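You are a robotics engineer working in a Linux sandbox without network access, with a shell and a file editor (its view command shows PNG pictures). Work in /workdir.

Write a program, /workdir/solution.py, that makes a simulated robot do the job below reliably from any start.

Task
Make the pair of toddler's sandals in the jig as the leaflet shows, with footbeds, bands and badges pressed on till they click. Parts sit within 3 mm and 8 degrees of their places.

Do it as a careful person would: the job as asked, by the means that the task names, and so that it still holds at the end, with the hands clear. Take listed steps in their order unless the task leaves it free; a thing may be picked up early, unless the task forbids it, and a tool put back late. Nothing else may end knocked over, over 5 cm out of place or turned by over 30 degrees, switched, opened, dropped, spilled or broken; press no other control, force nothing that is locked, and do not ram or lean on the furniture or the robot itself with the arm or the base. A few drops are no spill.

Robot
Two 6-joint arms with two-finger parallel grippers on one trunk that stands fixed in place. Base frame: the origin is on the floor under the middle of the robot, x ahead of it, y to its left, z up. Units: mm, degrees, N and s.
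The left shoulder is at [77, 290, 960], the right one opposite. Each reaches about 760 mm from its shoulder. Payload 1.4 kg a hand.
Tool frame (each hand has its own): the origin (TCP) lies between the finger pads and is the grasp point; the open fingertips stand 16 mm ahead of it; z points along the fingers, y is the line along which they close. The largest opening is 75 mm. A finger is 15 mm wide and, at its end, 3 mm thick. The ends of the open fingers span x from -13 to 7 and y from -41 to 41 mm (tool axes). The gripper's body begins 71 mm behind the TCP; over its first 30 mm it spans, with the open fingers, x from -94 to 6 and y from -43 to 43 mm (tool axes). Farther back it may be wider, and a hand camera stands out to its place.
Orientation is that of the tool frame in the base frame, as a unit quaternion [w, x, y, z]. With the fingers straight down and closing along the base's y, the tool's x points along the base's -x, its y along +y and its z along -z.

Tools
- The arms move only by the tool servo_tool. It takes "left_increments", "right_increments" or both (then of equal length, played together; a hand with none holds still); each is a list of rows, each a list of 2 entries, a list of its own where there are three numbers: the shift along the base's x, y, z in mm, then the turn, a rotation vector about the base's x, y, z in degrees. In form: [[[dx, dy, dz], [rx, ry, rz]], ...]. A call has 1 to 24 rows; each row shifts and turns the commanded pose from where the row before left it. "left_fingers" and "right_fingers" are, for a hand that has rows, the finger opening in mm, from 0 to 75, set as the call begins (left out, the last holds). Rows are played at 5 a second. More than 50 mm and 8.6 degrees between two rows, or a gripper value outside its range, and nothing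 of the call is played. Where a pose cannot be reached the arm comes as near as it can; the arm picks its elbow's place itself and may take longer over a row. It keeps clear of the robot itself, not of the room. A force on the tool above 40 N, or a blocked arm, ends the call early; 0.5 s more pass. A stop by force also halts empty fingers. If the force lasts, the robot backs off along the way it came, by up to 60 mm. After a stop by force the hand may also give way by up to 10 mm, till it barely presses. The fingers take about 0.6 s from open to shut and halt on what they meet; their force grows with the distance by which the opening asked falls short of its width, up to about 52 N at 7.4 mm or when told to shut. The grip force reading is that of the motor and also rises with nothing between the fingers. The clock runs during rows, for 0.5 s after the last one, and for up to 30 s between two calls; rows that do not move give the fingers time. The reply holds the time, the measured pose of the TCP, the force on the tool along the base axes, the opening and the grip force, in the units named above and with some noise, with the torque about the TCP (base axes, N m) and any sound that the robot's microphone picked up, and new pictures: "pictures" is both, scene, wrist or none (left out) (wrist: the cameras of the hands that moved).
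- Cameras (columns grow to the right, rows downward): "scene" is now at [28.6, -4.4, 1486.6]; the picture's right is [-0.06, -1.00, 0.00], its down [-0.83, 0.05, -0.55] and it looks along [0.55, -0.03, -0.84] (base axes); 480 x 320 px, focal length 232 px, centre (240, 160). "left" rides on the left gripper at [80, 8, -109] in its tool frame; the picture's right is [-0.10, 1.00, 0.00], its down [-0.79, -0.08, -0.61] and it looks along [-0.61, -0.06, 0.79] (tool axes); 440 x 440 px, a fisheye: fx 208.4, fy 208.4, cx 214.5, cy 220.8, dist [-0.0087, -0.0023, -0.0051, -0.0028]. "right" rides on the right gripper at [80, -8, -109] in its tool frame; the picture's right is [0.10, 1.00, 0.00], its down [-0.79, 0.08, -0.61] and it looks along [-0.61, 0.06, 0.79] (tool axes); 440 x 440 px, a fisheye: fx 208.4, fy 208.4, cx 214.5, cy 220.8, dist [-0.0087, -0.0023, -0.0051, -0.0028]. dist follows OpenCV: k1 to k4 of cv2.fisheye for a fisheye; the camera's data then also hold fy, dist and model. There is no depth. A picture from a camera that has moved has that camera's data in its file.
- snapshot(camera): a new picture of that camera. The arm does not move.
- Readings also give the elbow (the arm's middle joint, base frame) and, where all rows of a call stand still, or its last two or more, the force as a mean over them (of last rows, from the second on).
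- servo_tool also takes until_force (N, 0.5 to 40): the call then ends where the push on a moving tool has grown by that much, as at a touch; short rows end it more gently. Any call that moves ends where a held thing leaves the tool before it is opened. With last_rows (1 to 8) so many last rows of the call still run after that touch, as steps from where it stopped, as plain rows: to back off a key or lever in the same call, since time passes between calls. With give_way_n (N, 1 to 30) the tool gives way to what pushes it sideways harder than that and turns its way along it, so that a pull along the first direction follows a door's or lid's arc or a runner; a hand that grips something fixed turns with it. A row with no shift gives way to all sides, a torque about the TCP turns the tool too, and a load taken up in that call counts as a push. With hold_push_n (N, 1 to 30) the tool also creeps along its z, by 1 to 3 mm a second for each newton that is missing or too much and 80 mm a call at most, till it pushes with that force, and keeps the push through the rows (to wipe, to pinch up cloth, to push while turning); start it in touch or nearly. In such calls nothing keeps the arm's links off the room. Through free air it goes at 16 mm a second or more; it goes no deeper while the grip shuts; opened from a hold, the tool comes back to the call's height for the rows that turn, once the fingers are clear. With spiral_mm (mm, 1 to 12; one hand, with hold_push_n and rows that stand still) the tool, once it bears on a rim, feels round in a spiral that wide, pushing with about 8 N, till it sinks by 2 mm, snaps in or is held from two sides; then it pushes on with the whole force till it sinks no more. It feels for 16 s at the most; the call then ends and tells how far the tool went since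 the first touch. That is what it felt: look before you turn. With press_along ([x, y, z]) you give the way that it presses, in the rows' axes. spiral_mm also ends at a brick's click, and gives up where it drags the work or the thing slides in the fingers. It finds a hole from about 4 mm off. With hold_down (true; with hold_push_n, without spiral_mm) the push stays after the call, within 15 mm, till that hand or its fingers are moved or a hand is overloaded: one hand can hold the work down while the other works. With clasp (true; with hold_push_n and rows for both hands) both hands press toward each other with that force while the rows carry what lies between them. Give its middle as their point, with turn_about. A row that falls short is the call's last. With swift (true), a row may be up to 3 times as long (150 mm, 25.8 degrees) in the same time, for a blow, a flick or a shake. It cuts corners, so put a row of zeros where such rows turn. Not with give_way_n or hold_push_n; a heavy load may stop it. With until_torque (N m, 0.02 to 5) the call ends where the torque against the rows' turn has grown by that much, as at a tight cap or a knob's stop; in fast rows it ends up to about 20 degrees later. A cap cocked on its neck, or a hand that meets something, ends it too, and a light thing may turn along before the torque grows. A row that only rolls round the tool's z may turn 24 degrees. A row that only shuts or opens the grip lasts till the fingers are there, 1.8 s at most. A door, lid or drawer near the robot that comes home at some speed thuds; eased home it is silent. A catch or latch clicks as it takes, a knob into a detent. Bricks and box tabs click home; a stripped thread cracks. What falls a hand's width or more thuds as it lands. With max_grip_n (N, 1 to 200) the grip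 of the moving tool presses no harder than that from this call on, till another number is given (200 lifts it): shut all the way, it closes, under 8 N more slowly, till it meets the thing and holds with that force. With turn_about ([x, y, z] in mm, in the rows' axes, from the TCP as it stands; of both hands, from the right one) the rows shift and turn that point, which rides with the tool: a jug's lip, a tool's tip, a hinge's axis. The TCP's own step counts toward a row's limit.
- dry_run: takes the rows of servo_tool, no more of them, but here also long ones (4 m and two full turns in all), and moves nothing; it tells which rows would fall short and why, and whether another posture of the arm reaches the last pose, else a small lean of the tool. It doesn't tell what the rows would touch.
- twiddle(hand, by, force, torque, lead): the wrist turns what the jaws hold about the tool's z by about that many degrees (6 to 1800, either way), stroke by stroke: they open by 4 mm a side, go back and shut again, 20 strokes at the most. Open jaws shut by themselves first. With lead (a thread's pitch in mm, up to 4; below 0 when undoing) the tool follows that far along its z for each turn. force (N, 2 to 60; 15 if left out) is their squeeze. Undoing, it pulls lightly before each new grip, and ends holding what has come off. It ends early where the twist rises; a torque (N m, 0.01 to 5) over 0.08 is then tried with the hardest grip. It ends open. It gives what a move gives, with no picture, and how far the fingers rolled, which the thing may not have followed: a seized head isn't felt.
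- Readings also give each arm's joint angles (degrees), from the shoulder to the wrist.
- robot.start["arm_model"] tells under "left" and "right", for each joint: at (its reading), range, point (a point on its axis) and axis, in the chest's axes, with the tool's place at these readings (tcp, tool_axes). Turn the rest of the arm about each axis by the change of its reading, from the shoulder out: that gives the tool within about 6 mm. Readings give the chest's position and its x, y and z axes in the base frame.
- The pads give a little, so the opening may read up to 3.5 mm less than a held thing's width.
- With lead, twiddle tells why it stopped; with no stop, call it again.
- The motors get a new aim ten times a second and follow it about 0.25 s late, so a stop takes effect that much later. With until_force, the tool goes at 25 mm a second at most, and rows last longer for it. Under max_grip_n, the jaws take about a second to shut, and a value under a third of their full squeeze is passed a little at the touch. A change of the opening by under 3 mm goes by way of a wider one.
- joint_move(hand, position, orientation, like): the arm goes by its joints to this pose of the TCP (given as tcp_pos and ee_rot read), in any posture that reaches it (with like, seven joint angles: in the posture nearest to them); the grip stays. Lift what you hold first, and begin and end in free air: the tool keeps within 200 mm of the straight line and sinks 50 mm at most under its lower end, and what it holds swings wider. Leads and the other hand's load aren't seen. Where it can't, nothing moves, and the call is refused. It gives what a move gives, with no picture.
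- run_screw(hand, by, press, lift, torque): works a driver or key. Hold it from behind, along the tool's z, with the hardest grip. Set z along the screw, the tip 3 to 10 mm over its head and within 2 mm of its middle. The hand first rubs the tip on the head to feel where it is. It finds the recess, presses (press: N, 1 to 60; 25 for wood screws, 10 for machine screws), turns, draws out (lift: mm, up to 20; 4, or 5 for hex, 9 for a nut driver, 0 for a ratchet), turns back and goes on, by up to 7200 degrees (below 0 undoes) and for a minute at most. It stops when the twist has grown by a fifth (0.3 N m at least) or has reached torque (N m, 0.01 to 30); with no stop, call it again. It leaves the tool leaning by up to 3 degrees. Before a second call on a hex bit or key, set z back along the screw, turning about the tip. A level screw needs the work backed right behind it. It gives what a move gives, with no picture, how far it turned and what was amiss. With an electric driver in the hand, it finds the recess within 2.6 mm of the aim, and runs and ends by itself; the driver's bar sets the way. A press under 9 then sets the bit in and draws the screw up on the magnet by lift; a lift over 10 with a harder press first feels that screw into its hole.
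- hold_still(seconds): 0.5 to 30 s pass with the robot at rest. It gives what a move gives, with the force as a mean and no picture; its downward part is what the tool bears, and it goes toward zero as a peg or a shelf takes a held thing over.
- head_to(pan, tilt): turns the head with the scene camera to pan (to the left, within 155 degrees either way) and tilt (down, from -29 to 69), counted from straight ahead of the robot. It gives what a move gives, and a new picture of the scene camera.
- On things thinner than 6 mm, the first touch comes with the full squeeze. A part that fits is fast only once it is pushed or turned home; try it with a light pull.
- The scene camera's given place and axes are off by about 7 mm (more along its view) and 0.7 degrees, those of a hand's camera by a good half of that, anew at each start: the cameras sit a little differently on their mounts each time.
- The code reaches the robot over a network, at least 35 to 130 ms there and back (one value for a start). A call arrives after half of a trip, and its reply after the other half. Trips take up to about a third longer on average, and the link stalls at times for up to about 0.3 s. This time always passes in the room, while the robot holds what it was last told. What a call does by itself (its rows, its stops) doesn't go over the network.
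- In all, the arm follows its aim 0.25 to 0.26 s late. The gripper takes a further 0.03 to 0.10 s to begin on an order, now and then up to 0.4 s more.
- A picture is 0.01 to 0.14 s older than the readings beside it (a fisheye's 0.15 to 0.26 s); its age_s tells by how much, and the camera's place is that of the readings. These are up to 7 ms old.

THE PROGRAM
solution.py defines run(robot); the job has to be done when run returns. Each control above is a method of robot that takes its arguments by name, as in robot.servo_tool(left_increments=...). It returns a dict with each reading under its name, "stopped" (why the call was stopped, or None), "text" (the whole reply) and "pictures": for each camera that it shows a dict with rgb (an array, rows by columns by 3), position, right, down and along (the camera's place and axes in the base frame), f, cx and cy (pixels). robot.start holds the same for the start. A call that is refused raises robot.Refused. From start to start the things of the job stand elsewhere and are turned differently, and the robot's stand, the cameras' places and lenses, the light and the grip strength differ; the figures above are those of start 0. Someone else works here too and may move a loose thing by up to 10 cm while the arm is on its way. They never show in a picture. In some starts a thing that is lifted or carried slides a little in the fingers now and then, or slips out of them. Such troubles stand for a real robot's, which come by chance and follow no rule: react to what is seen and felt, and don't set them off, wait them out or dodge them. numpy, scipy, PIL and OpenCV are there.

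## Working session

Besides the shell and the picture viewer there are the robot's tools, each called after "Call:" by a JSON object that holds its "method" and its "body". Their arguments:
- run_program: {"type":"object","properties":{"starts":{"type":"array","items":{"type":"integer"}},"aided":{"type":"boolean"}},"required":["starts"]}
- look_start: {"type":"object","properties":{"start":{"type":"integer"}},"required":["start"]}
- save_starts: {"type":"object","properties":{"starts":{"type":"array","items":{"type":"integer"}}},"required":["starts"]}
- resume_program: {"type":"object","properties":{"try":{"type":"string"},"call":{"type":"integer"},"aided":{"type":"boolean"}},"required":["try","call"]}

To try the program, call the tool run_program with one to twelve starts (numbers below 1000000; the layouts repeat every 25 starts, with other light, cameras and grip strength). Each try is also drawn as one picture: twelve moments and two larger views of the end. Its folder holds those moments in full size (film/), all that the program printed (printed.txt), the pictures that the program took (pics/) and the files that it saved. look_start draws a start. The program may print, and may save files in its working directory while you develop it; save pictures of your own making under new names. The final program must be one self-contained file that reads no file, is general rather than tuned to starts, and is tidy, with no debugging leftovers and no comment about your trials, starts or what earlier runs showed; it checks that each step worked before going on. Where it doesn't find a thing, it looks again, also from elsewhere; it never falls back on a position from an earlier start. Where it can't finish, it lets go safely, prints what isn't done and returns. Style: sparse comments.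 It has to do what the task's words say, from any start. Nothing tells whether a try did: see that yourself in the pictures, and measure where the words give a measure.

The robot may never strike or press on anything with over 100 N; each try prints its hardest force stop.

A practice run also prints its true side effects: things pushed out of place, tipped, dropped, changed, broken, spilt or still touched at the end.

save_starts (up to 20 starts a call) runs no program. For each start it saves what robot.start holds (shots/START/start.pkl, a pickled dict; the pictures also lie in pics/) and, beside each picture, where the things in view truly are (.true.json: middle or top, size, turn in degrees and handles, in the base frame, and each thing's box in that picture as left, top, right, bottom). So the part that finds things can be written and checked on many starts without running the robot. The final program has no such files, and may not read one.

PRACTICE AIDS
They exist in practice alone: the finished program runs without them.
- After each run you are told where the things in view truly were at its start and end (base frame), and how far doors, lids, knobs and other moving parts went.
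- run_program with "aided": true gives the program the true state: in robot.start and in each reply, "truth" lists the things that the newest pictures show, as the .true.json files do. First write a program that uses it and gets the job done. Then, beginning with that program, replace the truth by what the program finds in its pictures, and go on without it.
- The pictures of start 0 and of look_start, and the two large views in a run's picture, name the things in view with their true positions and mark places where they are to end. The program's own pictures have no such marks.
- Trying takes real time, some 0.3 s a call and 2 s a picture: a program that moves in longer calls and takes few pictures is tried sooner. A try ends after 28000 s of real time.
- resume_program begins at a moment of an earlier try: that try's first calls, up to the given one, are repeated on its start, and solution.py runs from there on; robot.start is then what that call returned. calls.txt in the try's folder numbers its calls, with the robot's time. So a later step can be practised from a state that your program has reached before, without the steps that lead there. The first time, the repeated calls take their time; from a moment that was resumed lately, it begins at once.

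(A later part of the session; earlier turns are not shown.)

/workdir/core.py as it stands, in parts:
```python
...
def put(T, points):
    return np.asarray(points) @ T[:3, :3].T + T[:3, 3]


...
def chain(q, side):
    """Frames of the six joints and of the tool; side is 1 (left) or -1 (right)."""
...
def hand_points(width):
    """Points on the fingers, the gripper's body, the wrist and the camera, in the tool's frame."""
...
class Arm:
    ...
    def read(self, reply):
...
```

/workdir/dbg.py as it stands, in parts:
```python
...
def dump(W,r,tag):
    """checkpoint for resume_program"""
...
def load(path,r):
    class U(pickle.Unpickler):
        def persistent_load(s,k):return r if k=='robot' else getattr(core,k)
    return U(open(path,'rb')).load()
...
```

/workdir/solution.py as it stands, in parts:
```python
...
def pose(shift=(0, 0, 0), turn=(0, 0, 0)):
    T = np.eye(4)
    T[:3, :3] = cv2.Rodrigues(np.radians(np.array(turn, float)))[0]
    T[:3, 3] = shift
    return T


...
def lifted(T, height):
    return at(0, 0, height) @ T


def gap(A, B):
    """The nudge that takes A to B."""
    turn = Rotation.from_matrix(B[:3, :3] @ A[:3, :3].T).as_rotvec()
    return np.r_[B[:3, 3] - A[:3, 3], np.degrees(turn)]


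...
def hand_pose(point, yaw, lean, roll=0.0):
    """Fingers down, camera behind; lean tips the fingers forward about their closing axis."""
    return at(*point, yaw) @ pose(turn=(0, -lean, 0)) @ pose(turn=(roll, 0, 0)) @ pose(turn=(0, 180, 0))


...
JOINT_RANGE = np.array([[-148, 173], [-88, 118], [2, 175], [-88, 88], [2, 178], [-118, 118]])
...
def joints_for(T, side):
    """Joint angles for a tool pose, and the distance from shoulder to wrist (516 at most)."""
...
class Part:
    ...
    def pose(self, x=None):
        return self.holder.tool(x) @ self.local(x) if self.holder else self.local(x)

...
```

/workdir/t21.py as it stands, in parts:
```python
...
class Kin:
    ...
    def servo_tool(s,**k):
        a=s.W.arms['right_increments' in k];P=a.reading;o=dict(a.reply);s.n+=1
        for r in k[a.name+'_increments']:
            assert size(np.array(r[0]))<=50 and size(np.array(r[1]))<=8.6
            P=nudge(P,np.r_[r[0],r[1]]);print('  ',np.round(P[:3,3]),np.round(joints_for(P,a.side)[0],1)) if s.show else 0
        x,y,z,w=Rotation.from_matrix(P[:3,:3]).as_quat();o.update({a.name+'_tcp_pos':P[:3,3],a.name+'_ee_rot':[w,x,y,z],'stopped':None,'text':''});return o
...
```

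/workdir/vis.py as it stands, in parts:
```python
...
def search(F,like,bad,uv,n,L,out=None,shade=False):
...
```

```bash
cd /workdir; python3 -c "
from core import *
q=np.array([-17.4,-2.3,153.4,27.1,102.1,83.1])
F=chain(q,-1);P=F[-1];print(P.round(2))
p=put(P,hand_points(75));k=np.argsort(p[:,0])[:8];print(p[k].round(1),hand_points(75)[k])
print(np.sort(np.hypot(p[:,0]-60,np.abs(p[:,1])-300))[:4])
print([f[:3,3].round() for f in F])
"; sed -n '/def cost/,/def cheapest/p' solution.py
```

```text
[[ 1.8000e-01  9.8000e-01 -3.0000e-02  2.3676e+02]
 [ 9.6000e-01 -1.8000e-01 -2.1000e-01 -3.4716e+02]
 [-2.1000e-01  1.0000e-02 -9.8000e-01  7.9249e+02]
 [ 0.0000e+00  0.0000e+00  0.0000e+00  1.0000e+00]]
[[ 175.  -324.8  841. ]
 [ 176.3 -318.1  839.5]
 [ 177.6 -415.5  875.6]
 [ 178.8 -408.2  909.9]
 [ 181.2 -396.3  871.4]
 [ 182.4 -389.   905.6]
 [ 182.5 -328.8  829.3]
 [ 183.2 -410.8  859.1]] [[   0.   -64.5  -50. ]
 [   7.   -64.5  -50. ]
 [ -94.   -45.   -65. ]
 [ -94.   -45.  -100. ]
 [ -74.   -45.   -65. ]
 [ -74.   -45.  -100. ]
 [   0.   -56.5  -38. ]
 [ -85.   -40.5  -50. ]]
[117.67804472 117.70648153 125.72276766 125.83381143]
[array([  60., -300.,  960.]), array([  79., -306.,  960.]), array([  69., -303., 1224.]), array([ 232., -354., 1038.]), array([ 234., -355.,  964.]), array([ 234., -355.,  964.]), array([ 237., -347.,  792.])]
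    def cost(self, arm, T, width, things, margin=None):
        """How awkward it is to have the hand at T; infinite where it cannot be there."""
        margin = margin or self.margin
        if size(T[:2, 3] - self.arms[arm.side > 0].rest[:2, 3]) < 260 + 2 * margin:
            return np.inf
        if not (arm.reaches(T, margin) and arm.reaches(lifted(T, 55), margin) and self.in_sight(arm, T, T[:3, 3])):
            return np.inf
        room = self.room(T, width, things)
        if room < margin / 4 - 0.5 or put(T, TIP_CORNERS)[:, 2].min() - abs(T[2, 1]) * width / 2 < TABLE + 0.5:
            return np.inf
        q, span = arm.joints(T)
        strain = (q[5] / 110) ** 2 + max(span - 480, 0) / 30 + 12 * T[2, 1] ** 2 * (width > 0)
        sight = put(T, np.linspace(PINCH, MOUNT[arm.side][:3, 3], 16)[1:])
        return 6 / np.clip(room, 0.5, 12) + strain + 1.5 * self.mishaps(arm, T) + 4 * (clearance(sight, things, T) < 0)

    def cheapest(self, arm, piece, where, G, width, things, margin=None):
```

```bash
cd /workdir; cp sol_final_047.py solution.py; cat >> solution.py <<'E'

def run(robot):
    import pickle,re
    r=robot.servo_tool(right_increments=[[[20,0,40],[0,0,0]]]*4+[[[0,0,0],[0,0,0]]]*3)
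    w,x,y,z=r['right_ee_rot']
    T0=pose(r['right_tcp_pos'],np.degrees(Rotation.from_quat([x,y,z,w]).as_rotvec()))
    rng=np.random.default_rng(0); out=[]
    while len(out)<500:
        yy=rng.uniform(-520,-60); zz=rng.uniform(755,810); yaw=rng.uniform(-150,150); lean=rng.choice([12,20,4,28,-5,34,45,-14,-24])
        Ps=[hand_pose((x,yy,zz),yaw,lean) for x in np.arange(340,340-22*8,-8.0)]
        def ok(P):
            q,s=joints_for(P,-1); return s<510 and np.all((q>JOINT_RANGE[:,0]+2)&(q<JOINT_RANGE[:,1]-2))
        if not (ok(Ps[0]) and ok(Ps[12])): continue
        path=[T0,lifted(Ps[0],100)]+Ps
        rows=[gap(A,B) for A,B in zip(path,path[1:])]
        try: t=robot.dry_run(right_increments=[[g[:3].tolist(),g[3:].tolist()] for g in rows])['text']
        except robot.Refused as e: t='REF '+str(e)
        out.append((yy,zz,yaw,lean,t))
    pickle.dump(out,open('probe.pk','wb'))
    print(out[:3])
E
```

```text
(no output)
```

Call:
{"method": "resume_program", "body": {"try": "048_start418", "call": 426}}

```text
start 418: the program ran to its end; ended at 849 s after 501 calls; force stops 0; side effects: none; picture: runs/051_start418/film.png
truly, at the start (base frame, mm): left sandal sole middle [467.0, 67.0, 752.0], turned 100.0 degrees; heel cushion middle [658.0, 145.0, 748.0], turned -65.0 degrees; squeaker middle [332.0, 111.0, 748.0], turned 70.0 degrees; light module middle [633.0, 342.0, 748.0], turned -71.0 degrees; right sandal sole middle [481.0, -310.0, 752.0], turned 92.0 degrees; heel cushion middle [466.0, -430.0, 748.0], turned 0.0 degrees; squeaker middle [350.0, -447.0, 748.0], turned 83.0 degrees; light module middle [318.0, -366.0, 748.0], turned 29.0 degrees; left sandal footbed middle [470.0, 249.0, 747.0], turned -75.0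 degrees; orange low sandal band middle [347.0, 381.0, 763.0], turned -177.0 degrees; teal high sandal band middle [295.0, 260.0, 769.0], turned 99.0 degrees; yellow star badge middle [265.0, -131.0, 759.0], turned -90.0 degrees; right sandal footbed middle [646.0, -444.0, 747.0], turned 76.0 degrees; teal low sandal band middle [289.0, -230.0, 763.0], turned 58.0 degrees; orange high sandal band middle [237.0, -350.0, 769.0], turned -12.0 degrees; purple flower badge middle [265.0, -70.0, 759.0], turned -90.0 degrees
truly, at the end (base frame, mm): left sandal sole middle [442.0, -38.0, 764.0], turned -90.0 degrees; right sandal sole middle [441.0, -162.0, 764.0], turned -91.0 degrees; left sandal footbed middle [442.0, -38.0, 777.0], turned -90.0 degrees; orange low sandal band middle [476.0, -38.0, 796.0], turned 90.0 degrees; teal high sandal band middle [432.0, -38.0, 802.0], turned 90.0 degrees; yellow star badge middle [265.0, -131.0, 759.0], turned -90.0 degrees; right sandal footbed middle [441.0, -162.0, 777.0], turned -90.0 degrees; teal low sandal band middle [476.0, -162.0, 796.0], turned 90.0 degrees; orange high sandal band middle [237.0, -350.0, 769.0], turned -12.0 degrees; purple flower badge middle [265.0, -70.0, 759.0], turned -90.0 degrees; sealer handle middle [280.0, -650.0, 751.0], turned -90.0 degrees; clamp strip middle [440.0, -627.0, 753.0], turned 0.0 degrees; clamp strip middle [440.0, -675.0, 753.0], turned 0.0 degrees
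[(-145.89568996787472, 805.2015567502747, 31.99073273015395, np.int64(12), "right hand would fall short: row 19, 20, 21, 22, 23 (row 19: the arm would meet the robot's body; short by 7.0 mm and 0.0 degrees; no clear posture reaches the last pose from here)"), (-184.4315819473607, 784.8993745305983, 130.52172713633047, np.int64(4), 'right hand would fall short: row 1, 2, 3, 4, 5, 6, 7, 8, 9, 10, 11, 12, 13, 14, 15, 16, 17, 18, 19, 20, 21, 22, 23 (row 1: joint 6 at its end (1 is at the shoulder); short by 148.0 mm and 106.0 degrees; no clear posture reaches the last pose from here)'), (-518.7402899217319, 802.1572352123163, -139.92432740836068, np.int64(-14), 'every row is in reach')]
```

```bash
cd /workdir; cp sol_final_047.py solution.py; ls runs/051_start418
```

```text
calls.txt
film
film.png
printed.txt
probe.pk
solution.py
```

```bash
cd /workdir; cat > pr.py <<'E'
from core import *
import pickle,re
out=pickle.load(open('runs/051_start418/probe.pk','rb'))
R=[]
for yy,zz,yaw,lean,t in out:
    m=re.search(r"\(row (\d+): ([^;]*); short by ([\d.]+) mm",t)
    if not m or 'body' not in m[2] or int(m[1])<4: continue
    k=int(m[1]); x=340-8*(k-2)+float(m[3])
    P=hand_pose((x,yy,zz),yaw,lean)
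    hp=hand_points(75);p=put(P,hp); s=(p[:,2]<858)&(np.abs(p[:,1])<450)
    j=np.argmin(np.where(s,p[:,0],1e9)); cyl=np.hypot(p[:,0]-60,np.abs(p[:,1])-300).min()
    R.append((p[j,0] if s.any() else 999,cyl,x,yy,zz,yaw,lean,*hp[j],p[j,2]))
R=np.array(R);print(len(R));np.set_printoptions(suppress=True,linewidth=150,precision=0)
print(np.percentile(R[:,0],[5,25,50,75,90,95]))
b=R[(R[:,0]>168)&(R[:,1]>82)];print(len(b));print(b[np.argsort(b[:,5])][::max(1,len(b)//45)])
pickle.dump(R,open('pr.pk','wb'))
E
python3 pr.py
```

```text
349
[134. 157. 161. 164. 168. 176.]
28
[[ 169.  162.  203. -475.  805. -147.    4.  -14.  -40.    8.  798.]
 [ 175.  176.  250. -444.  799. -143.   -5.  -60.  -40.  -38.  832.]
 [ 173.  157.  279. -382.  778. -142.   -5.  -94.  -45.  -65.  835.]
 [ 174.  170.  276. -387.  767. -135.   -5.  -94.  -45.  -65.  824.]
 [ 185.  172.  275. -392.  804. -133.   -5.  -85.  -40.  -50.  846.]
 [ 176.  169.  272. -399.  772. -130.  -14.  -74.  -45. -100.  851.]
 [ 179.  143.  235. -410.  809. -126.   12.  -46.  -40.  -26.  844.]
 [ 177.  152.  278. -332.  805. -125.  -24.  -94.  -45.  -65.  826.]
 [ 179.  157.  249. -416.  789. -125.  -24.  -34.  -45.  -65.  835.]
 [ 178.  140.  258. -334.  766. -123.   12.  -94.  -45.  -65.  849.]
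 [ 177.  136.  226. -415.  791. -118.   34.  -60.  -40.  -38.  857.]
 [ 171.  114.  271. -236.  788. -118.  -24.  -94.  -45. -100.  841.]
 [ 176.  139.  227. -422.  805. -115.   20.    0.  -64.  -50.  852.]
 [ 185.  145.  239. -412.  785. -113.   20.  -60.  -40.  -38.  841.]
 [ 187.  138.  256. -325.  787. -113.    4.  -85.  -40.  -50.  843.]
 [ 179.  143.  257. -366.  799. -113.  -24.  -74.  -45.  -65.  828.]
 [ 174.  127.  257. -252.  800. -108.  -24.  -94.  -45. -100.  853.]
 [ 181.  124.  251. -247.  795. -106.   -5.  -94.  -45.  -65.  851.]
 [ 175.  124.  242. -231.  804.  -99.  -24.    0.  -64.  -50.  850.]
 [ 170.  103.  226. -295.  809.  -95.    4.    0.  -56.  -38.  847.]
 [ 171.  105.  309. -305.  796.  -14.   28.   96.  -24. -110.  848.]
 [ 175.   98.  188. -185.  769.   -2.    4.    7.  -64.  -50.  819.]
 [ 172.  119.  301. -375.  776.   -2.   20.   96.  -24. -110.  846.]
 [ 171.  106.  301. -305.  775.    7.   20.   96.   24. -110.  845.]
 [ 168.  121.  310. -196.  809.   17.   34.   96.   24. -110.  847.]
 [ 177.  174.  191. -491.  765.   45.   20.  -23.   40.   -2.  774.]
 [ 171.  178.  176. -519.  759.   54.  -24.  -14.   45. -100.  845.]
 [ 182.  175.  199. -492.  793.   58.    4.  -34.   40.  -14.  809.]]
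```

```bash
cd /workdir; cat > pr2.py <<'E'
from core import *
import pickle
R=pickle.load(open('pr.pk','rb'));np.set_printoptions(suppress=True,linewidth=150,precision=0)
R=R[(R[:,1]>90)&(np.abs(R[:,3])<440)]
Ps=np.array([hand_pose(r[2:5],r[5],r[6]) for r in R])
def m(pts):
    p=np.einsum('nij,kj->nki',Ps[:,:3,:3],np.array(pts,float))+Ps[:,None,:3,3]
    return np.where((p[...,2]<858)&(np.abs(p[...,1])<450),p[...,0],999).min(1)
base=R[:,0]
for lo in range(-150,150,30):
    s=(R[:,5]>=lo)&(R[:,5]<lo+30); print(lo,s.sum(),np.percentile(base[s],[10,50,90,100]) if s.any() else '')
res=[]
for x in range(-100,10,5):
  for y in range(45,85,3):
    for z in range(-90,-35,5):
        v=np.minimum(base,m([(x,-y,z)]))
        res.append((np.minimum(np.abs(v-162),20).sum(),x,y,z))
res.sort();print(np.minimum(np.abs(base-162),20).sum(),res[:8])
for pts in ([(res[0][1],-res[0][2],res[0][3])],[(res[0][1],s*res[0][2],res[0][3]) for s in (1,-1)]):
  v=np.minimum(base,m(pts));print(pts)
  for lo in range(-150,150,30):
    s=(R[:,5]>=lo)&(R[:,5]<lo+30); print(lo,s.sum(),np.percentile(v[s],[10,50,90,100]) if s.any() else '')
E
python3 pr2.py; grep -n "hand_points" solution.py
```

```text
-150 8 [174. 177. 181. 185.]
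-120 23 [162. 167. 180. 187.]
-90 44 [159. 161. 162. 164.]
-60 56 [153. 160. 164. 166.]
-30 32 [159. 165. 168. 175.]
0 31 [146. 157. 166. 171.]
30 36 [135. 153. 161. 162.]
60 37 [156. 161. 162. 165.]
90 0 
120 0 
1426.5991185002708 [(np.float64(1251.7427195128416), -95, 63, -60), (np.float64(1253.1954706572876), -95, 63, -55), (np.float64(1255.2590173651784), -95, 63, -50), (np.float64(1256.290131704343), -90, 66, -45), (np.float64(1257.2202652239448), -90, 66, -60), (np.float64(1258.0470360250843), -90, 66, -55), (np.float64(1258.4455041231363), -95, 63, -45), (np.float64(1259.0224005849122), -90, 66, -50)]
[(-95, -63, -60)]
-150 8 [159. 162. 179. 179.]
-120 23 [161. 162. 174. 185.]
-90 44 [159. 161. 162. 164.]
-60 56 [153. 160. 164. 166.]
-30 32 [159. 165. 168. 175.]
0 31 [146. 157. 166. 171.]
30 36 [135. 153. 161. 162.]
60 37 [156. 161. 162. 165.]
90 0 
120 0 
[(-95, 63, -60), (-95, -63, -60)]
-150 8 [159. 162. 179. 179.]
-120 23 [161. 162. 174. 185.]
-90 44 [159. 161. 162. 164.]
-60 56 [153. 160. 164. 166.]
-30 32 [159. 165. 168. 175.]
0 31 [146. 157. 166. 171.]
30 36 [135. 153. 161. 162.]
60 37 [156. 161. 162. 165.]
90 0 
120 0 
339:def hand_points(width):
856:        x, y, z = put(P, hand_points(75)).T
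1166:        points = np.vstack([hand_points(round(arm.width) if arm.held else 75), load])
1290:        points = put(T, hand_points(round(width)))
1291:        return min(self.inside(points), points[hand_points(round(width))[:, 2] < -30, 2].min() - TABLE,
```

```bash
cd /workdir; cat > pr3.py <<'E'
exec(open('pr2.py').read().split('for lo in')[0])
v=base.copy();add=[]
def loss(v): return (np.maximum(v-166,0)+0.5*np.maximum(np.minimum(base,160)-v,0)).sum(-1)
C=np.array(list(itertools.product(range(-110,30,5),range(-90,-40,3),range(-130,-20,5))),float)
for it in range(3):
    best=[]
    for c in np.array_split(C,20):
        p=np.einsum('nij,kj->kni',Ps[:,:3,:3],c)+Ps[None,:,:3,3]
        w=np.minimum(v,np.where((p[...,2]<858)&(np.abs(p[...,1])<450),p[...,0],999))
        L=loss(w);k=L.argmin();best.append((L[k],tuple(c[k]),w[k]))
    L,c,w=min(best,key=lambda b:b[0]);print(loss(v),L,c);v=w
    print(np.c_[v,R][v>168])
E
python3 pr3.py
```

```text
245.95899336849888 94.11150158853289 (np.float64(-90.0), np.float64(-66.0), np.float64(-45.0))
[[ 179.  179.  157.  249. -416.  789. -125.  -24.  -34.  -45.  -65.  835.]
 [ 170.  170.  103.  226. -295.  809.  -95.    4.    0.  -56.  -38.  847.]
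 [ 172.  172.  119.  301. -375.  776.   -2.   20.   96.  -24. -110.  846.]
 [ 175.  175.   98.  188. -185.  769.   -2.    4.    7.  -64.  -50.  819.]
 [ 179.  179.  143.  235. -410.  809. -126.   12.  -46.  -40.  -26.  844.]
 [ 171.  171.  105.  309. -305.  796.  -14.   28.   96.  -24. -110.  848.]
 [ 176.  176.  139.  227. -422.  805. -115.   20.    0.  -64.  -50.  852.]
 [ 171.  171.  106.  301. -305.  775.    7.   20.   96.   24. -110.  845.]
 [ 177.  177.  136.  226. -415.  791. -118.   34.  -60.  -40.  -38.  857.]
 [ 168.  168.  121.  310. -196.  809.   17.   34.   96.   24. -110.  847.]]
94.11150158853289 44.225850361012945 (np.float64(-55.0), np.float64(-57.0), np.float64(-35.0))
[[ 172.  172.  119.  301. -375.  776.   -2.   20.   96.  -24. -110.  846.]
 [ 175.  175.   98.  188. -185.  769.   -2.    4.    7.  -64.  -50.  819.]
 [ 171.  171.  105.  309. -305.  796.  -14.   28.   96.  -24. -110.  848.]
 [ 171.  171.  106.  301. -305.  775.    7.   20.   96.   24. -110.  845.]
 [ 168.  168.  121.  310. -196.  809.   17.   34.   96.   24. -110.  847.]]
44.225850361012945 35.3396607816273 (np.float64(15.0), np.float64(-48.0), np.float64(-80.0))
[[ 172.  172.  119.  301. -375.  776.   -2.   20.   96.  -24. -110.  846.]
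 [ 171.  171.  105.  309. -305.  796.  -14.   28.   96.  -24. -110.  848.]
 [ 171.  171.  106.  301. -305.  775.    7.   20.   96.   24. -110.  845.]
 [ 168.  168.  121.  310. -196.  809.   17.   34.   96.   24. -110.  847.]]
```

```bash
cd /workdir; ls *.py | tr '\n' ' '
```

```text
ba.py build.py calev.py calev2.py calls.py col.py core.py core_027.py core_030.py core_035.py core_040.py core_046.py dbg.py dev.py e1.py e2.py e3.py e4.py e5.py e6.py e7.py e8.py ed.py ev.py everr.py evs.py evv.py exp.py final.py fing.py hid.py jig1.py kin.py lag.py last.py m1.py mont.py plantest.py plot.py pr.py pr2.py pr3.py rec.py rec_old.py rob.py score.py show.py slips.py sol_dev.py sol_drop.py sol_far.py sol_final.py sol_final_040.py sol_final_047.py sol_first.py sol_keep.py sol_lag.py sol_mix.py sol_one.py solution.py t1.py t10.py t11.py t12.py t13.py t14.py t15.py t16.py t17.py t18.py t19.py t2.py t20.py t21.py t22.py t23.py t24.py t25.py t26.py t27.py t28.py t29.py t3.py t30.py t31.py t32.py t4.py t40.py t41.py t42.py t43.py t44.py t45.py t46.py t47.py t48.py t5.py t50.py t51.py t52.py t53.py t54.py t55.py t56.py t57.py t6.py t60.py t61.py t62.py t63.py t64.py t65.py t66.py t7.py t70.py t71.py t72.py t73.py t74.py t75.py t76.py t77.py t78.py t79.py t8.py t80.py t81.py t82.py t9.py tab.py tr.py unaid.py vis.py 
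```

```bash
cd /workdir; sed -n '/^LEANS = /,/^class Planner/p' solution.py | head -330
```

```text
LEANS = (12, 20, 4, 28, -5, 34, 40, 45, -14, 49, -24, 55, -33, 61, 67)
Grip = collections.namedtuple('Grip', 'x y yaw width tips final skew', defaults=[True, 0])


class Grasp:
    """A grip with the fingers at one lean.

    T is the tool's pose in the piece's frame, and squared is that once the pads have turned a skewed piece.
    The grip on a piece that has tipped over is given in a level frame.
    """

    def __init__(self, grip, lean, level=EYE):
        self.width, self.final, self.lean, self.turning = grip.width, grip.final, lean, level is not EYE
        T = hand_pose((grip.x, grip.y, 0), grip.yaw, lean) @ pose(-PINCH)
        self.squared = level @ lifted(T, grip.tips - put(T, TIP_CORNERS)[:, 2].min())
        self.T = at(grip.x, grip.y, 0, grip.skew) @ at(-grip.x, -grip.y, 0) @ self.squared
        self.opening, self.excess = min(grip.width + 18 + abs(grip.skew), 75), 3 + abs(grip.skew) / 2
        self.cost = abs(lean - 14) / 30 + max(-lean, 0) / 12 + abs(grip.skew) / 5


class Piece(Part):
    """A part of the sandals: where it belongs on its support, and how it is handled.

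    entry is how far above its seat it first meets the support. A grip that is not final only
    serves to move it about the bench. pads are points on its top to press on. hooks are rounds
    (x, y, radius) whose edge a fingertip can draw it by; those of no radius are pockets.
    """

    def __init__(self, belief, name, shape, support, seat, entry, grips, pads=((0, 0),), hooks=(), clicks=False):
        super().__init__(belief, name, shape)
        self.support, self.seat, self.entry, self.clicks = support, seat, entry, clicks
        self.grasps = [Grasp(grip, lean) for lean in LEANS for grip in grips]
        self.pads, self.hooks = [(x, y, shape.height) for x, y in pads], hooks
        self.side = 1 if name.startswith('left') else -1
        self.last_seen = self.ground = None
        self.covered = False

    def goal(self):
        return self.support.pose() @ self.seat

    def astray(self):
        """How far each corner is from its place."""
        T, goal, corners = self.pose(), self.goal(), self.shape.corners
        turn = heading(T) - heading(goal)
        return size(put(T, corners) - put(goal @ at(0, 0, 0, turn - wrap(turn, self.shape.period or 0.01)), corners))

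    def standing(self):
        """Whether it stands on the bench as it was delivered."""
        return self.ground is not None and tilt_of(self.pose()) < 6 and abs(self.pose()[2, 3] - TABLE - self.shape.floor) < 2

    def tipped(self):
        return tilt_of(self.pose()) > 40

    def turning_grasps(self):
        """Grasps whose jaws close along a line that the tipped piece can be righted about."""
        T, small = self.pose(), self.shape.small
        corners = put(T, self.shape.corners)
        low, height = corners[:, 2].min(), np.ptp(corners[:, 2])
        lines = [np.cross(UP, T[:3, 2])] if tilt_of(T) < 150 else [T[:3, 1], T[:3, 0]][:1 + small]
        for (x, y, _), turn, tips, lean in itertools.product(
                lines, (-90, 90), (max(height / 2 - 7, 2), height - 8)[:1 + small], range(-38, 53, 6)):
            level = at(*self.centre()[:2], low, np.degrees(np.arctan2(y, x)) + turn)
            yield Grasp(Grip(0, 0, 0, np.ptp(corners @ level[:3, 1]), tips, False), lean, inv(T) @ level)

    def stack(self):
        """The piece and all that it will rest on."""
        return [self] + (self.support.stack() if isinstance(self.support, Piece) else [self.support])

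    def lose(self):
        self.last_seen = self.centre()
        self.base = self.holder = None


def across(shape, yaw, tips):
    """The grip on a small shape where it is widest."""
    x, y, _ = put(at(0, 0, 0, -yaw), shape.corners).T
    return Grip(*put(at(0, 0, 0, yaw), (x[np.abs(y) > y.max() - 0.05].mean(), 0, 0))[:2], yaw, np.ptp(y), tips)


def parts_list(belief, jig):
    """The pieces in the leaflet's order."""
    steps = [[] for _ in range(6)]
    for side, word, low, high, badge in ((1, 'left', 'orange', 'teal', ('star', 'yellow', 5, 6.5)),
                                         (-1, 'right', 'teal', 'orange', ('flower', 'purple', 6, 8.3))):
        def add(step, name, *details, **options):
            steps[step].append(Piece(belief, f'{word} {name}', *details, **options))
            return steps[step][-1]

        def waist(tips):
            return [Grip(-30, 0, yaw, 64.5, tips) for yaw in (0, 180)]

        pads = [(6, 0), (52, -20 * side), (-83, 0)]
        sole = add(0, 'sole', foot_shape('white', SOLE_HEIGHT, POCKETS, side), jig,
                   at(SEAT_X, side * SEAT_Y, PLATE_HEIGHT), RIM_HEIGHT, waist(8.5), pads, [(MODULE_X, 0, 0), (CUSHION_X, 0, 0)])
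        for name, shape, x, yaws in (('light module', MODULE, MODULE_X, (0, 90)), ('squeaker', SQUEAKER, SQUEAKER_X, (0,)),
                                     ('heel cushion', CUSHION, CUSHION_X, (0,))):
            add(1, name, shape, sole, at(x, 0, SOLE_HEIGHT - POCKET), POCKET,
                [across(shape, yaw, POCKET + 1) for yaw in yaws], hooks=[(0, 0, size(shape.corners[:, :2]).max())])
        bed = add(2, 'footbed', foot_shape('blue', BED_HEIGHT, SLOTS, side), sole, at(0, 0, SOLE_HEIGHT), 9,
                  waist(3), pads, [(-65, 0, 28), (-15, 0, 34), (28, 0, 39), (55, -11 * side, 25)], clicks=True)
        for step, name, shape, x, span, tips in (
                (3, 'low band', band_shape(low, 69, 46, 29.4), LOW_X, 69, 16),
                (4, 'high band', band_shape(high, 60, 58, 37.7, [circle(0, 0, 4, 16)]), HIGH_X, 60, 23)):
            band = add(step, name, shape, bed, at(x, 0, BED_HEIGHT - TAB), TAB,
                       [Grip(0, 0, 0, span, tips), Grip(0, 8 - span / 2, 90, 28, shape.height - 22, False)]
                       + [Grip(0, -6, 90, 28, shape.height - 15, False, skew) for skew in (0, -24, 24)], clicks=True)
        shape = badge_shape(*badge[1:])
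        add(5, f'{badge[0]} badge', shape, band, at(0, 0, band.shape.height - 6), 6,
            [across(shape, yaw + shape.period / 4 * (badge[2] % 2), 7.5) for yaw in range(0, 360, np.gcd(shape.period, 180))],
            clicks=True)
    return [piece for step in steps for piece in step]


# ---------------------------------------------------------------- the bench

WALL = 540.0
BADGE_SPACING = 61.0
Sighting = collections.namedtuple('Sighting', 'score shape T weight')


def clearance(points, things, T):
    """How far the points keep from the things around a hand at T."""
    return min((shape.distance(where, points) for shape, where in things
                if size(put(where, shape.middle) - T[:3, 3]) < 170 + shape.radius), default=np.inf)


class Bench:
    """What is known about the jig and the things around it, and the looking that tells it."""

    def __init__(self, robot):
        self.robot, self.belief = robot, Belief()
        self.arms = [Arm(robot, self.belief, name) for name in ('left', 'right')]
        self.pieces, self.fixed, self.obstacles, self.failures = [], [], {}, []
        self.vantages = itertools.cycle(((0, 0, 300), (40, -70, 260), (-30, 60, 240)))
        self.busy = self.jig = self.leaflet = None

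    def park(self, arm):
        self.go(arm, arm.rest, width=75)

    def go(self, arm, T, **options):
        """Take the hand to T, round the leaflet; a load is carried low, a bare hand goes over everything."""
        load = put(arm.held.local(), arm.held.shape.samples[::4, :3]) if arm.held else np.zeros((0, 3))
        points = np.vstack([hand_points(round(arm.width) if arm.held else 75), load])
        things = self.things([arm.held]) + self.rims()
        top = max([put(where, shape.corners)[:, 2].max() for shape, where in things] + [TABLE + 65])

        def rise(P):
            placed = put(P, points)
            if not arm.held:
                return max(top + 25 - placed[:, 2].min(), 0)
            under = relief[tuple(np.clip(np.int32(placed[:, :2].T / 5 + 200), 0, 399))]
            return 20 + arm.held.shape.radius / 10 + (under - placed[:, 2]).max()

        relief = np.full((400, 400), TABLE)
        for shape, where in things if arm.held else ():
            corners = put(where, shape.corners)
            mask = cv2.fillConvexPoly(np.zeros((400, 400), np.uint8), cv2.convexHull(np.int32(corners[:, 1::-1] / 5 + 200)), 1)
            relief = np.maximum(relief, cv2.dilate(mask, cv2.getStructuringElement(cv2.MORPH_ELLIPSE, (11, 11))) * corners[:, 2].max())
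        arm.travel(T, rise, lambda P: self.inside(put(P, points)) > 15, **options)

    def inside(self, points):
        """How far the points keep from the wall and the leaflet."""
        if self.jig is None:
            return np.inf
        return min(WALL - put(inv(self.jig), points)[:, 1].max(), LEAFLET.distance(self.leaflet, points) - 6)

    def in_sight(self, arm, T, point):
        """Whether the camera of a hand at T sees the point past the robot's own platform."""
        x, y, z = put(inv(arm.world(self.belief.x)), np.linspace(put(T, MOUNT[arm.side][:3, 3]), point, 24)).T
        return not np.any((x < 166) & (np.abs(y) < 450) & (z < 850))

    def mishaps(self, arm, T):
        """How often things have lately gone wrong with the hand over that place, turned that way."""
        return sum(hand is arm and size(F[:2, 3] - T[:2, 3]) < 20 and size(gap(F, T)[3:]) < 6 for hand, F in self.failures)

    def use(self, arm):
        """Get the other arm out of the way."""
        if self.busy not in (None, arm):
            self.park(self.busy)
        self.busy = arm

    def find_jig(self):
        for pan in (None, 0, 25, -25):
            reply = self.robot.snapshot(camera='scene') if pan is None else self.robot.head_to(pan=pan, tilt=58)
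            rgb = reply['pictures']['scene']['rgb'] + 1.0
            view = View(reply['pictures']['scene'], np.median(rgb / rgb.sum(axis=2, keepdims=True), axis=(0, 1)))
            found = [match_blob(view, blob, PLATE, TABLE, [], (-15, 0, 15)) for blob in view.blobs('wood') if blob.sum() > 600]
            for score, T in sorted(found, key=lambda item: -item[0]):
                if score > 0.7 and size(T[:2, 3] - (490, 0)) < 450:
                    return self.set_jig(T, view)
        raise Trouble('the jig is not in sight')

    def set_jig(self, T, view):
        self.jig = T
        self.fixed = [Part(self.belief, 'jig', PLATE, T)]
        self.fixed += [Part(self.belief, 'rim', rim_shape(side), T @ at(SEAT_X, side * SEAT_Y, PLATE_HEIGHT))
                       for side in (1, -1)]
        self.pieces = parts_list(self.belief, self.fixed[0])
        self.obstacles = {NEXT_JOB: T}
        for arm in self.arms:
            arm.pivot = T
        self.arms[0].rest = hand_pose((270, min(T[1, 3] + WALL - 130, 480), 1020), 10, 8)
        # The leaflet's stand is what hides the bench behind the jig.
        grid = np.mgrid[0:view.light.shape[1]:2, 0:view.light.shape[0]:2].reshape(2, -1).T
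        x, y = put(inv(T), view.on_level(grid, TABLE))[:, :2].T
        grid = grid[(x > 120) & (x < 340) & (np.abs(y) < 330)]
        rays, seen = view.rays(grid), view.like('table')[grid[:, 1], grid[:, 0]] < 0.5
        p = climb(lambda p: overlap(LEAFLET.blocks(T @ at(p[0], p[1], 0, p[2]), view.T[:3, 3], rays), seen),
                  np.array([255.0, 0, 0]), (2, 3, 0.6), (4,) * 7 + (2, 2, 2, 1, 1, 1))[1]
        self.leaflet = T @ at(p[0], p[1], 0, p[2])

    def viewpoint(self, arm, point, distance, swing, lean, roll=0.0):
        """A tool pose whose camera has the point in clear view, below the fingers."""
        back = np.array([0.24, 0, -0.97]) * distance - (80, 0, -109)
        return hand_pose(point, arm.bearing(point) + swing, lean, roll) @ pose(back)

    def lock_on(self, arm, view):
        """Fit the jig's plate to the view, from first guesses all around; a poor or unlikely fit is not taken in."""
        saved, plate, fits = self.belief.save(), self.fixed[0], []
        for shift in sorted(lattice((-80, 80, 5), (-80, 80, 5), (0, 0, 1)), key=size)[:21]:
            guess = self.belief.x.copy()
            guess[arm.stand[:3]] += shift
            track(arm, view, [plate], self.fixed + self.known(), (24, 18, 12, 8, 6, 4, 3, 2), guess=guess)
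            fits.append((plate.share or 0, self.belief.x))
            self.belief.restore(saved)
            if fits[-1][0] > 0.85 or len(fits) > 8 and max(share for share, _ in fits) > 0.62:
                break
        share, guess = max(fits, key=lambda fit: fit[0])
        track(arm, view, self.fixed, self.known(), (4, 3, 2, 2), fingers=True, guess=guess)
        if share > 0.62 and self.belief.surprise(saved) < 35:
            return True
        self.belief.restore(saved)
        return False

    def calibrate(self, arm):
        """Learn the camera's mount from the fingers and the arm's errors from six good views of the jig."""
        self.use(arm)
        arm.forget()
        centre, good = put(self.jig, (-10, 0, PLATE_HEIGHT)), 0
        views = [self.viewpoint(arm, centre, *choice) for choice in itertools.product(
            (280, 240), (0, -35, 35, -70, 70), (5, 15, 25, 35, 45), (0, -12, 12))]
        views = [T for T in views if T[2, 3] > TABLE + 115 and self.room(T, 75, self.things([])) > 40]
        del views[:len(self.failures) % 8]
        for k in range(10):
            if good:
                views.sort(key=lambda T: 8 * T[2, 2] - arm.doubt(T))
            self.go(arm, views.pop(next(n for n, T in enumerate(views) if arm.reaches(T, 10))), width=75)
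            view = arm.snapshot()
            if k == 0:
                track(arm, view, [], reaches=(12, 10, 8, 6, 4, 3, 2, 2), fingers=True)
            good += self.lock_on(arm, view)
            if good == 6:
                return
        raise Trouble(f'the views of the {arm.name} camera do not agree with the jig')

    def known(self):
        return [piece for piece in self.pieces if piece.base is not None]

    def things(self, ignore):
        return [(p.shape, p.pose()) for p in self.known() + self.fixed[:1] if p not in ignore] + list(self.obstacles.items())

    def rims(self):
        return [(rim.shape, rim.pose()) for rim in self.fixed[1:]]

    def room(self, T, width, things):
        """How far a hand at T keeps from the wall, the leaflet, the bench and the things on it."""
        points = put(T, hand_points(round(width)))
        return min(self.inside(points), points[hand_points(round(width))[:, 2] < -30, 2].min() - TABLE,
                   clearance(points, things, T))

    def space(self, shape, T, things, floor=TABLE):
        """How far a shape that lies at T keeps from the things around it and from the bench's edges."""
        def outline(shape, T):
            return put(T, shape.samples[::3, :3]) * (1, 1, 0) + (0, 0, floor + 4)

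        points = outline(shape, T)
        x, y, _ = put(inv(self.jig), points).T
        gaps = [self.inside(points), x.min() + 240, 510 - y.max()]
        for other, where in things:
            if size(put(where, other.middle) - T[:3, 3]) < other.radius + shape.radius + 50:
                gaps += [other.distance(where, points), shape.distance(T, outline(other, where))]
        return min(gaps)

    def look_at(self, point, distance, swings=(0, -25, 25, -50, 50)):
        """Bring a camera to where it sees the point well; returns that arm and the view."""
        arms = sorted(self.arms, key=lambda a: abs(point[1] - 300 * a.side) - 150 * (a is self.busy))
        for mishaps, arm in itertools.product((0, 2, np.inf), arms):
            for farther, lean, swing in itertools.product((0, 50, 110), (8, 16, 24, 32, 40, 48), swings):
                T = self.viewpoint(arm, point, distance + farther, swing, lean)
                if (arm.reaches(T, 8) and T[2, 3] > TABLE + 75 and self.in_sight(arm, T, point)
                        and self.mishaps(arm, T) <= mishaps and self.room(T, 75, self.things([])) > 20):
                    self.use(arm)
                    self.go(arm, T, width=75)
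                    return arm, arm.snapshot()
        raise Trouble('no camera gets a view of that place')

    def on_bench(self, point):
        x, y, _ = put(inv(self.jig), point)
        return -260 < x < 300 and -610 < y < 530 and LEAFLET.distance(self.leaflet, [point]) > -5

    def backdrop(self, colour):
        """What may be taken for a piece of that colour: the leaflet, and the floor and wall beyond the bench."""
        return [(BEYOND, self.jig), (LEAFLET, self.leaflet)] * (colour == 'white')

    def sightings(self, arm, view, shapes, near=None, within=np.inf):
        """For each blob in the view that no known piece explains, the shapes that it may be."""
        found, solids, eye = [], arm.solids(), view.T[:3, 3]
        for colour in sorted({shape.colour for shape in shapes}):
            known = [(p.shape, p.pose()) for p in self.known() if p.shape.colour == colour]
            for blob in view.blobs(colour, self.backdrop(colour)):
                pixels = np.argwhere(blob)[:, ::-1]
                point = view.on_level(pixels.mean(axis=0), TABLE + 15)
                area = len(pixels) * (size(point - eye) / view.focal[0]) ** 2
                if not self.on_bench(point) or (near is not None and size(point[:2] - near[:2]) > within):
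                    continue
                if hidden(eye, view.rays(pixels[::len(pixels) // 60 + 1]), np.inf, known).mean() > 0.3:
                    continue
                for shape in shapes:
                    if shape.colour == colour and 0.2 < area / shape.radius ** 2 < 5:
                        score, T = match_blob(view, blob, shape, TABLE + shape.floor, solids + self.backdrop(colour))
                        rays = put(T, shape.corners) - eye
                        shown = np.mean(view.shows(view.project(eye + rays)) & ~hidden(eye, rays, 1, solids))
                        if score > 0.4:
                            found.append(Sighting(score, shape, T, shown ** 3 * (350 / size(T[:3, 3] - eye)) ** 2))
        return found

    def survey(self):
        """Look over the whole bench and share out the blobs among the missing pieces."""
        found, wanted = [], [piece for piece in self.pieces if piece.base is None]
        dx, dy, distance = next(self.vantages)
```

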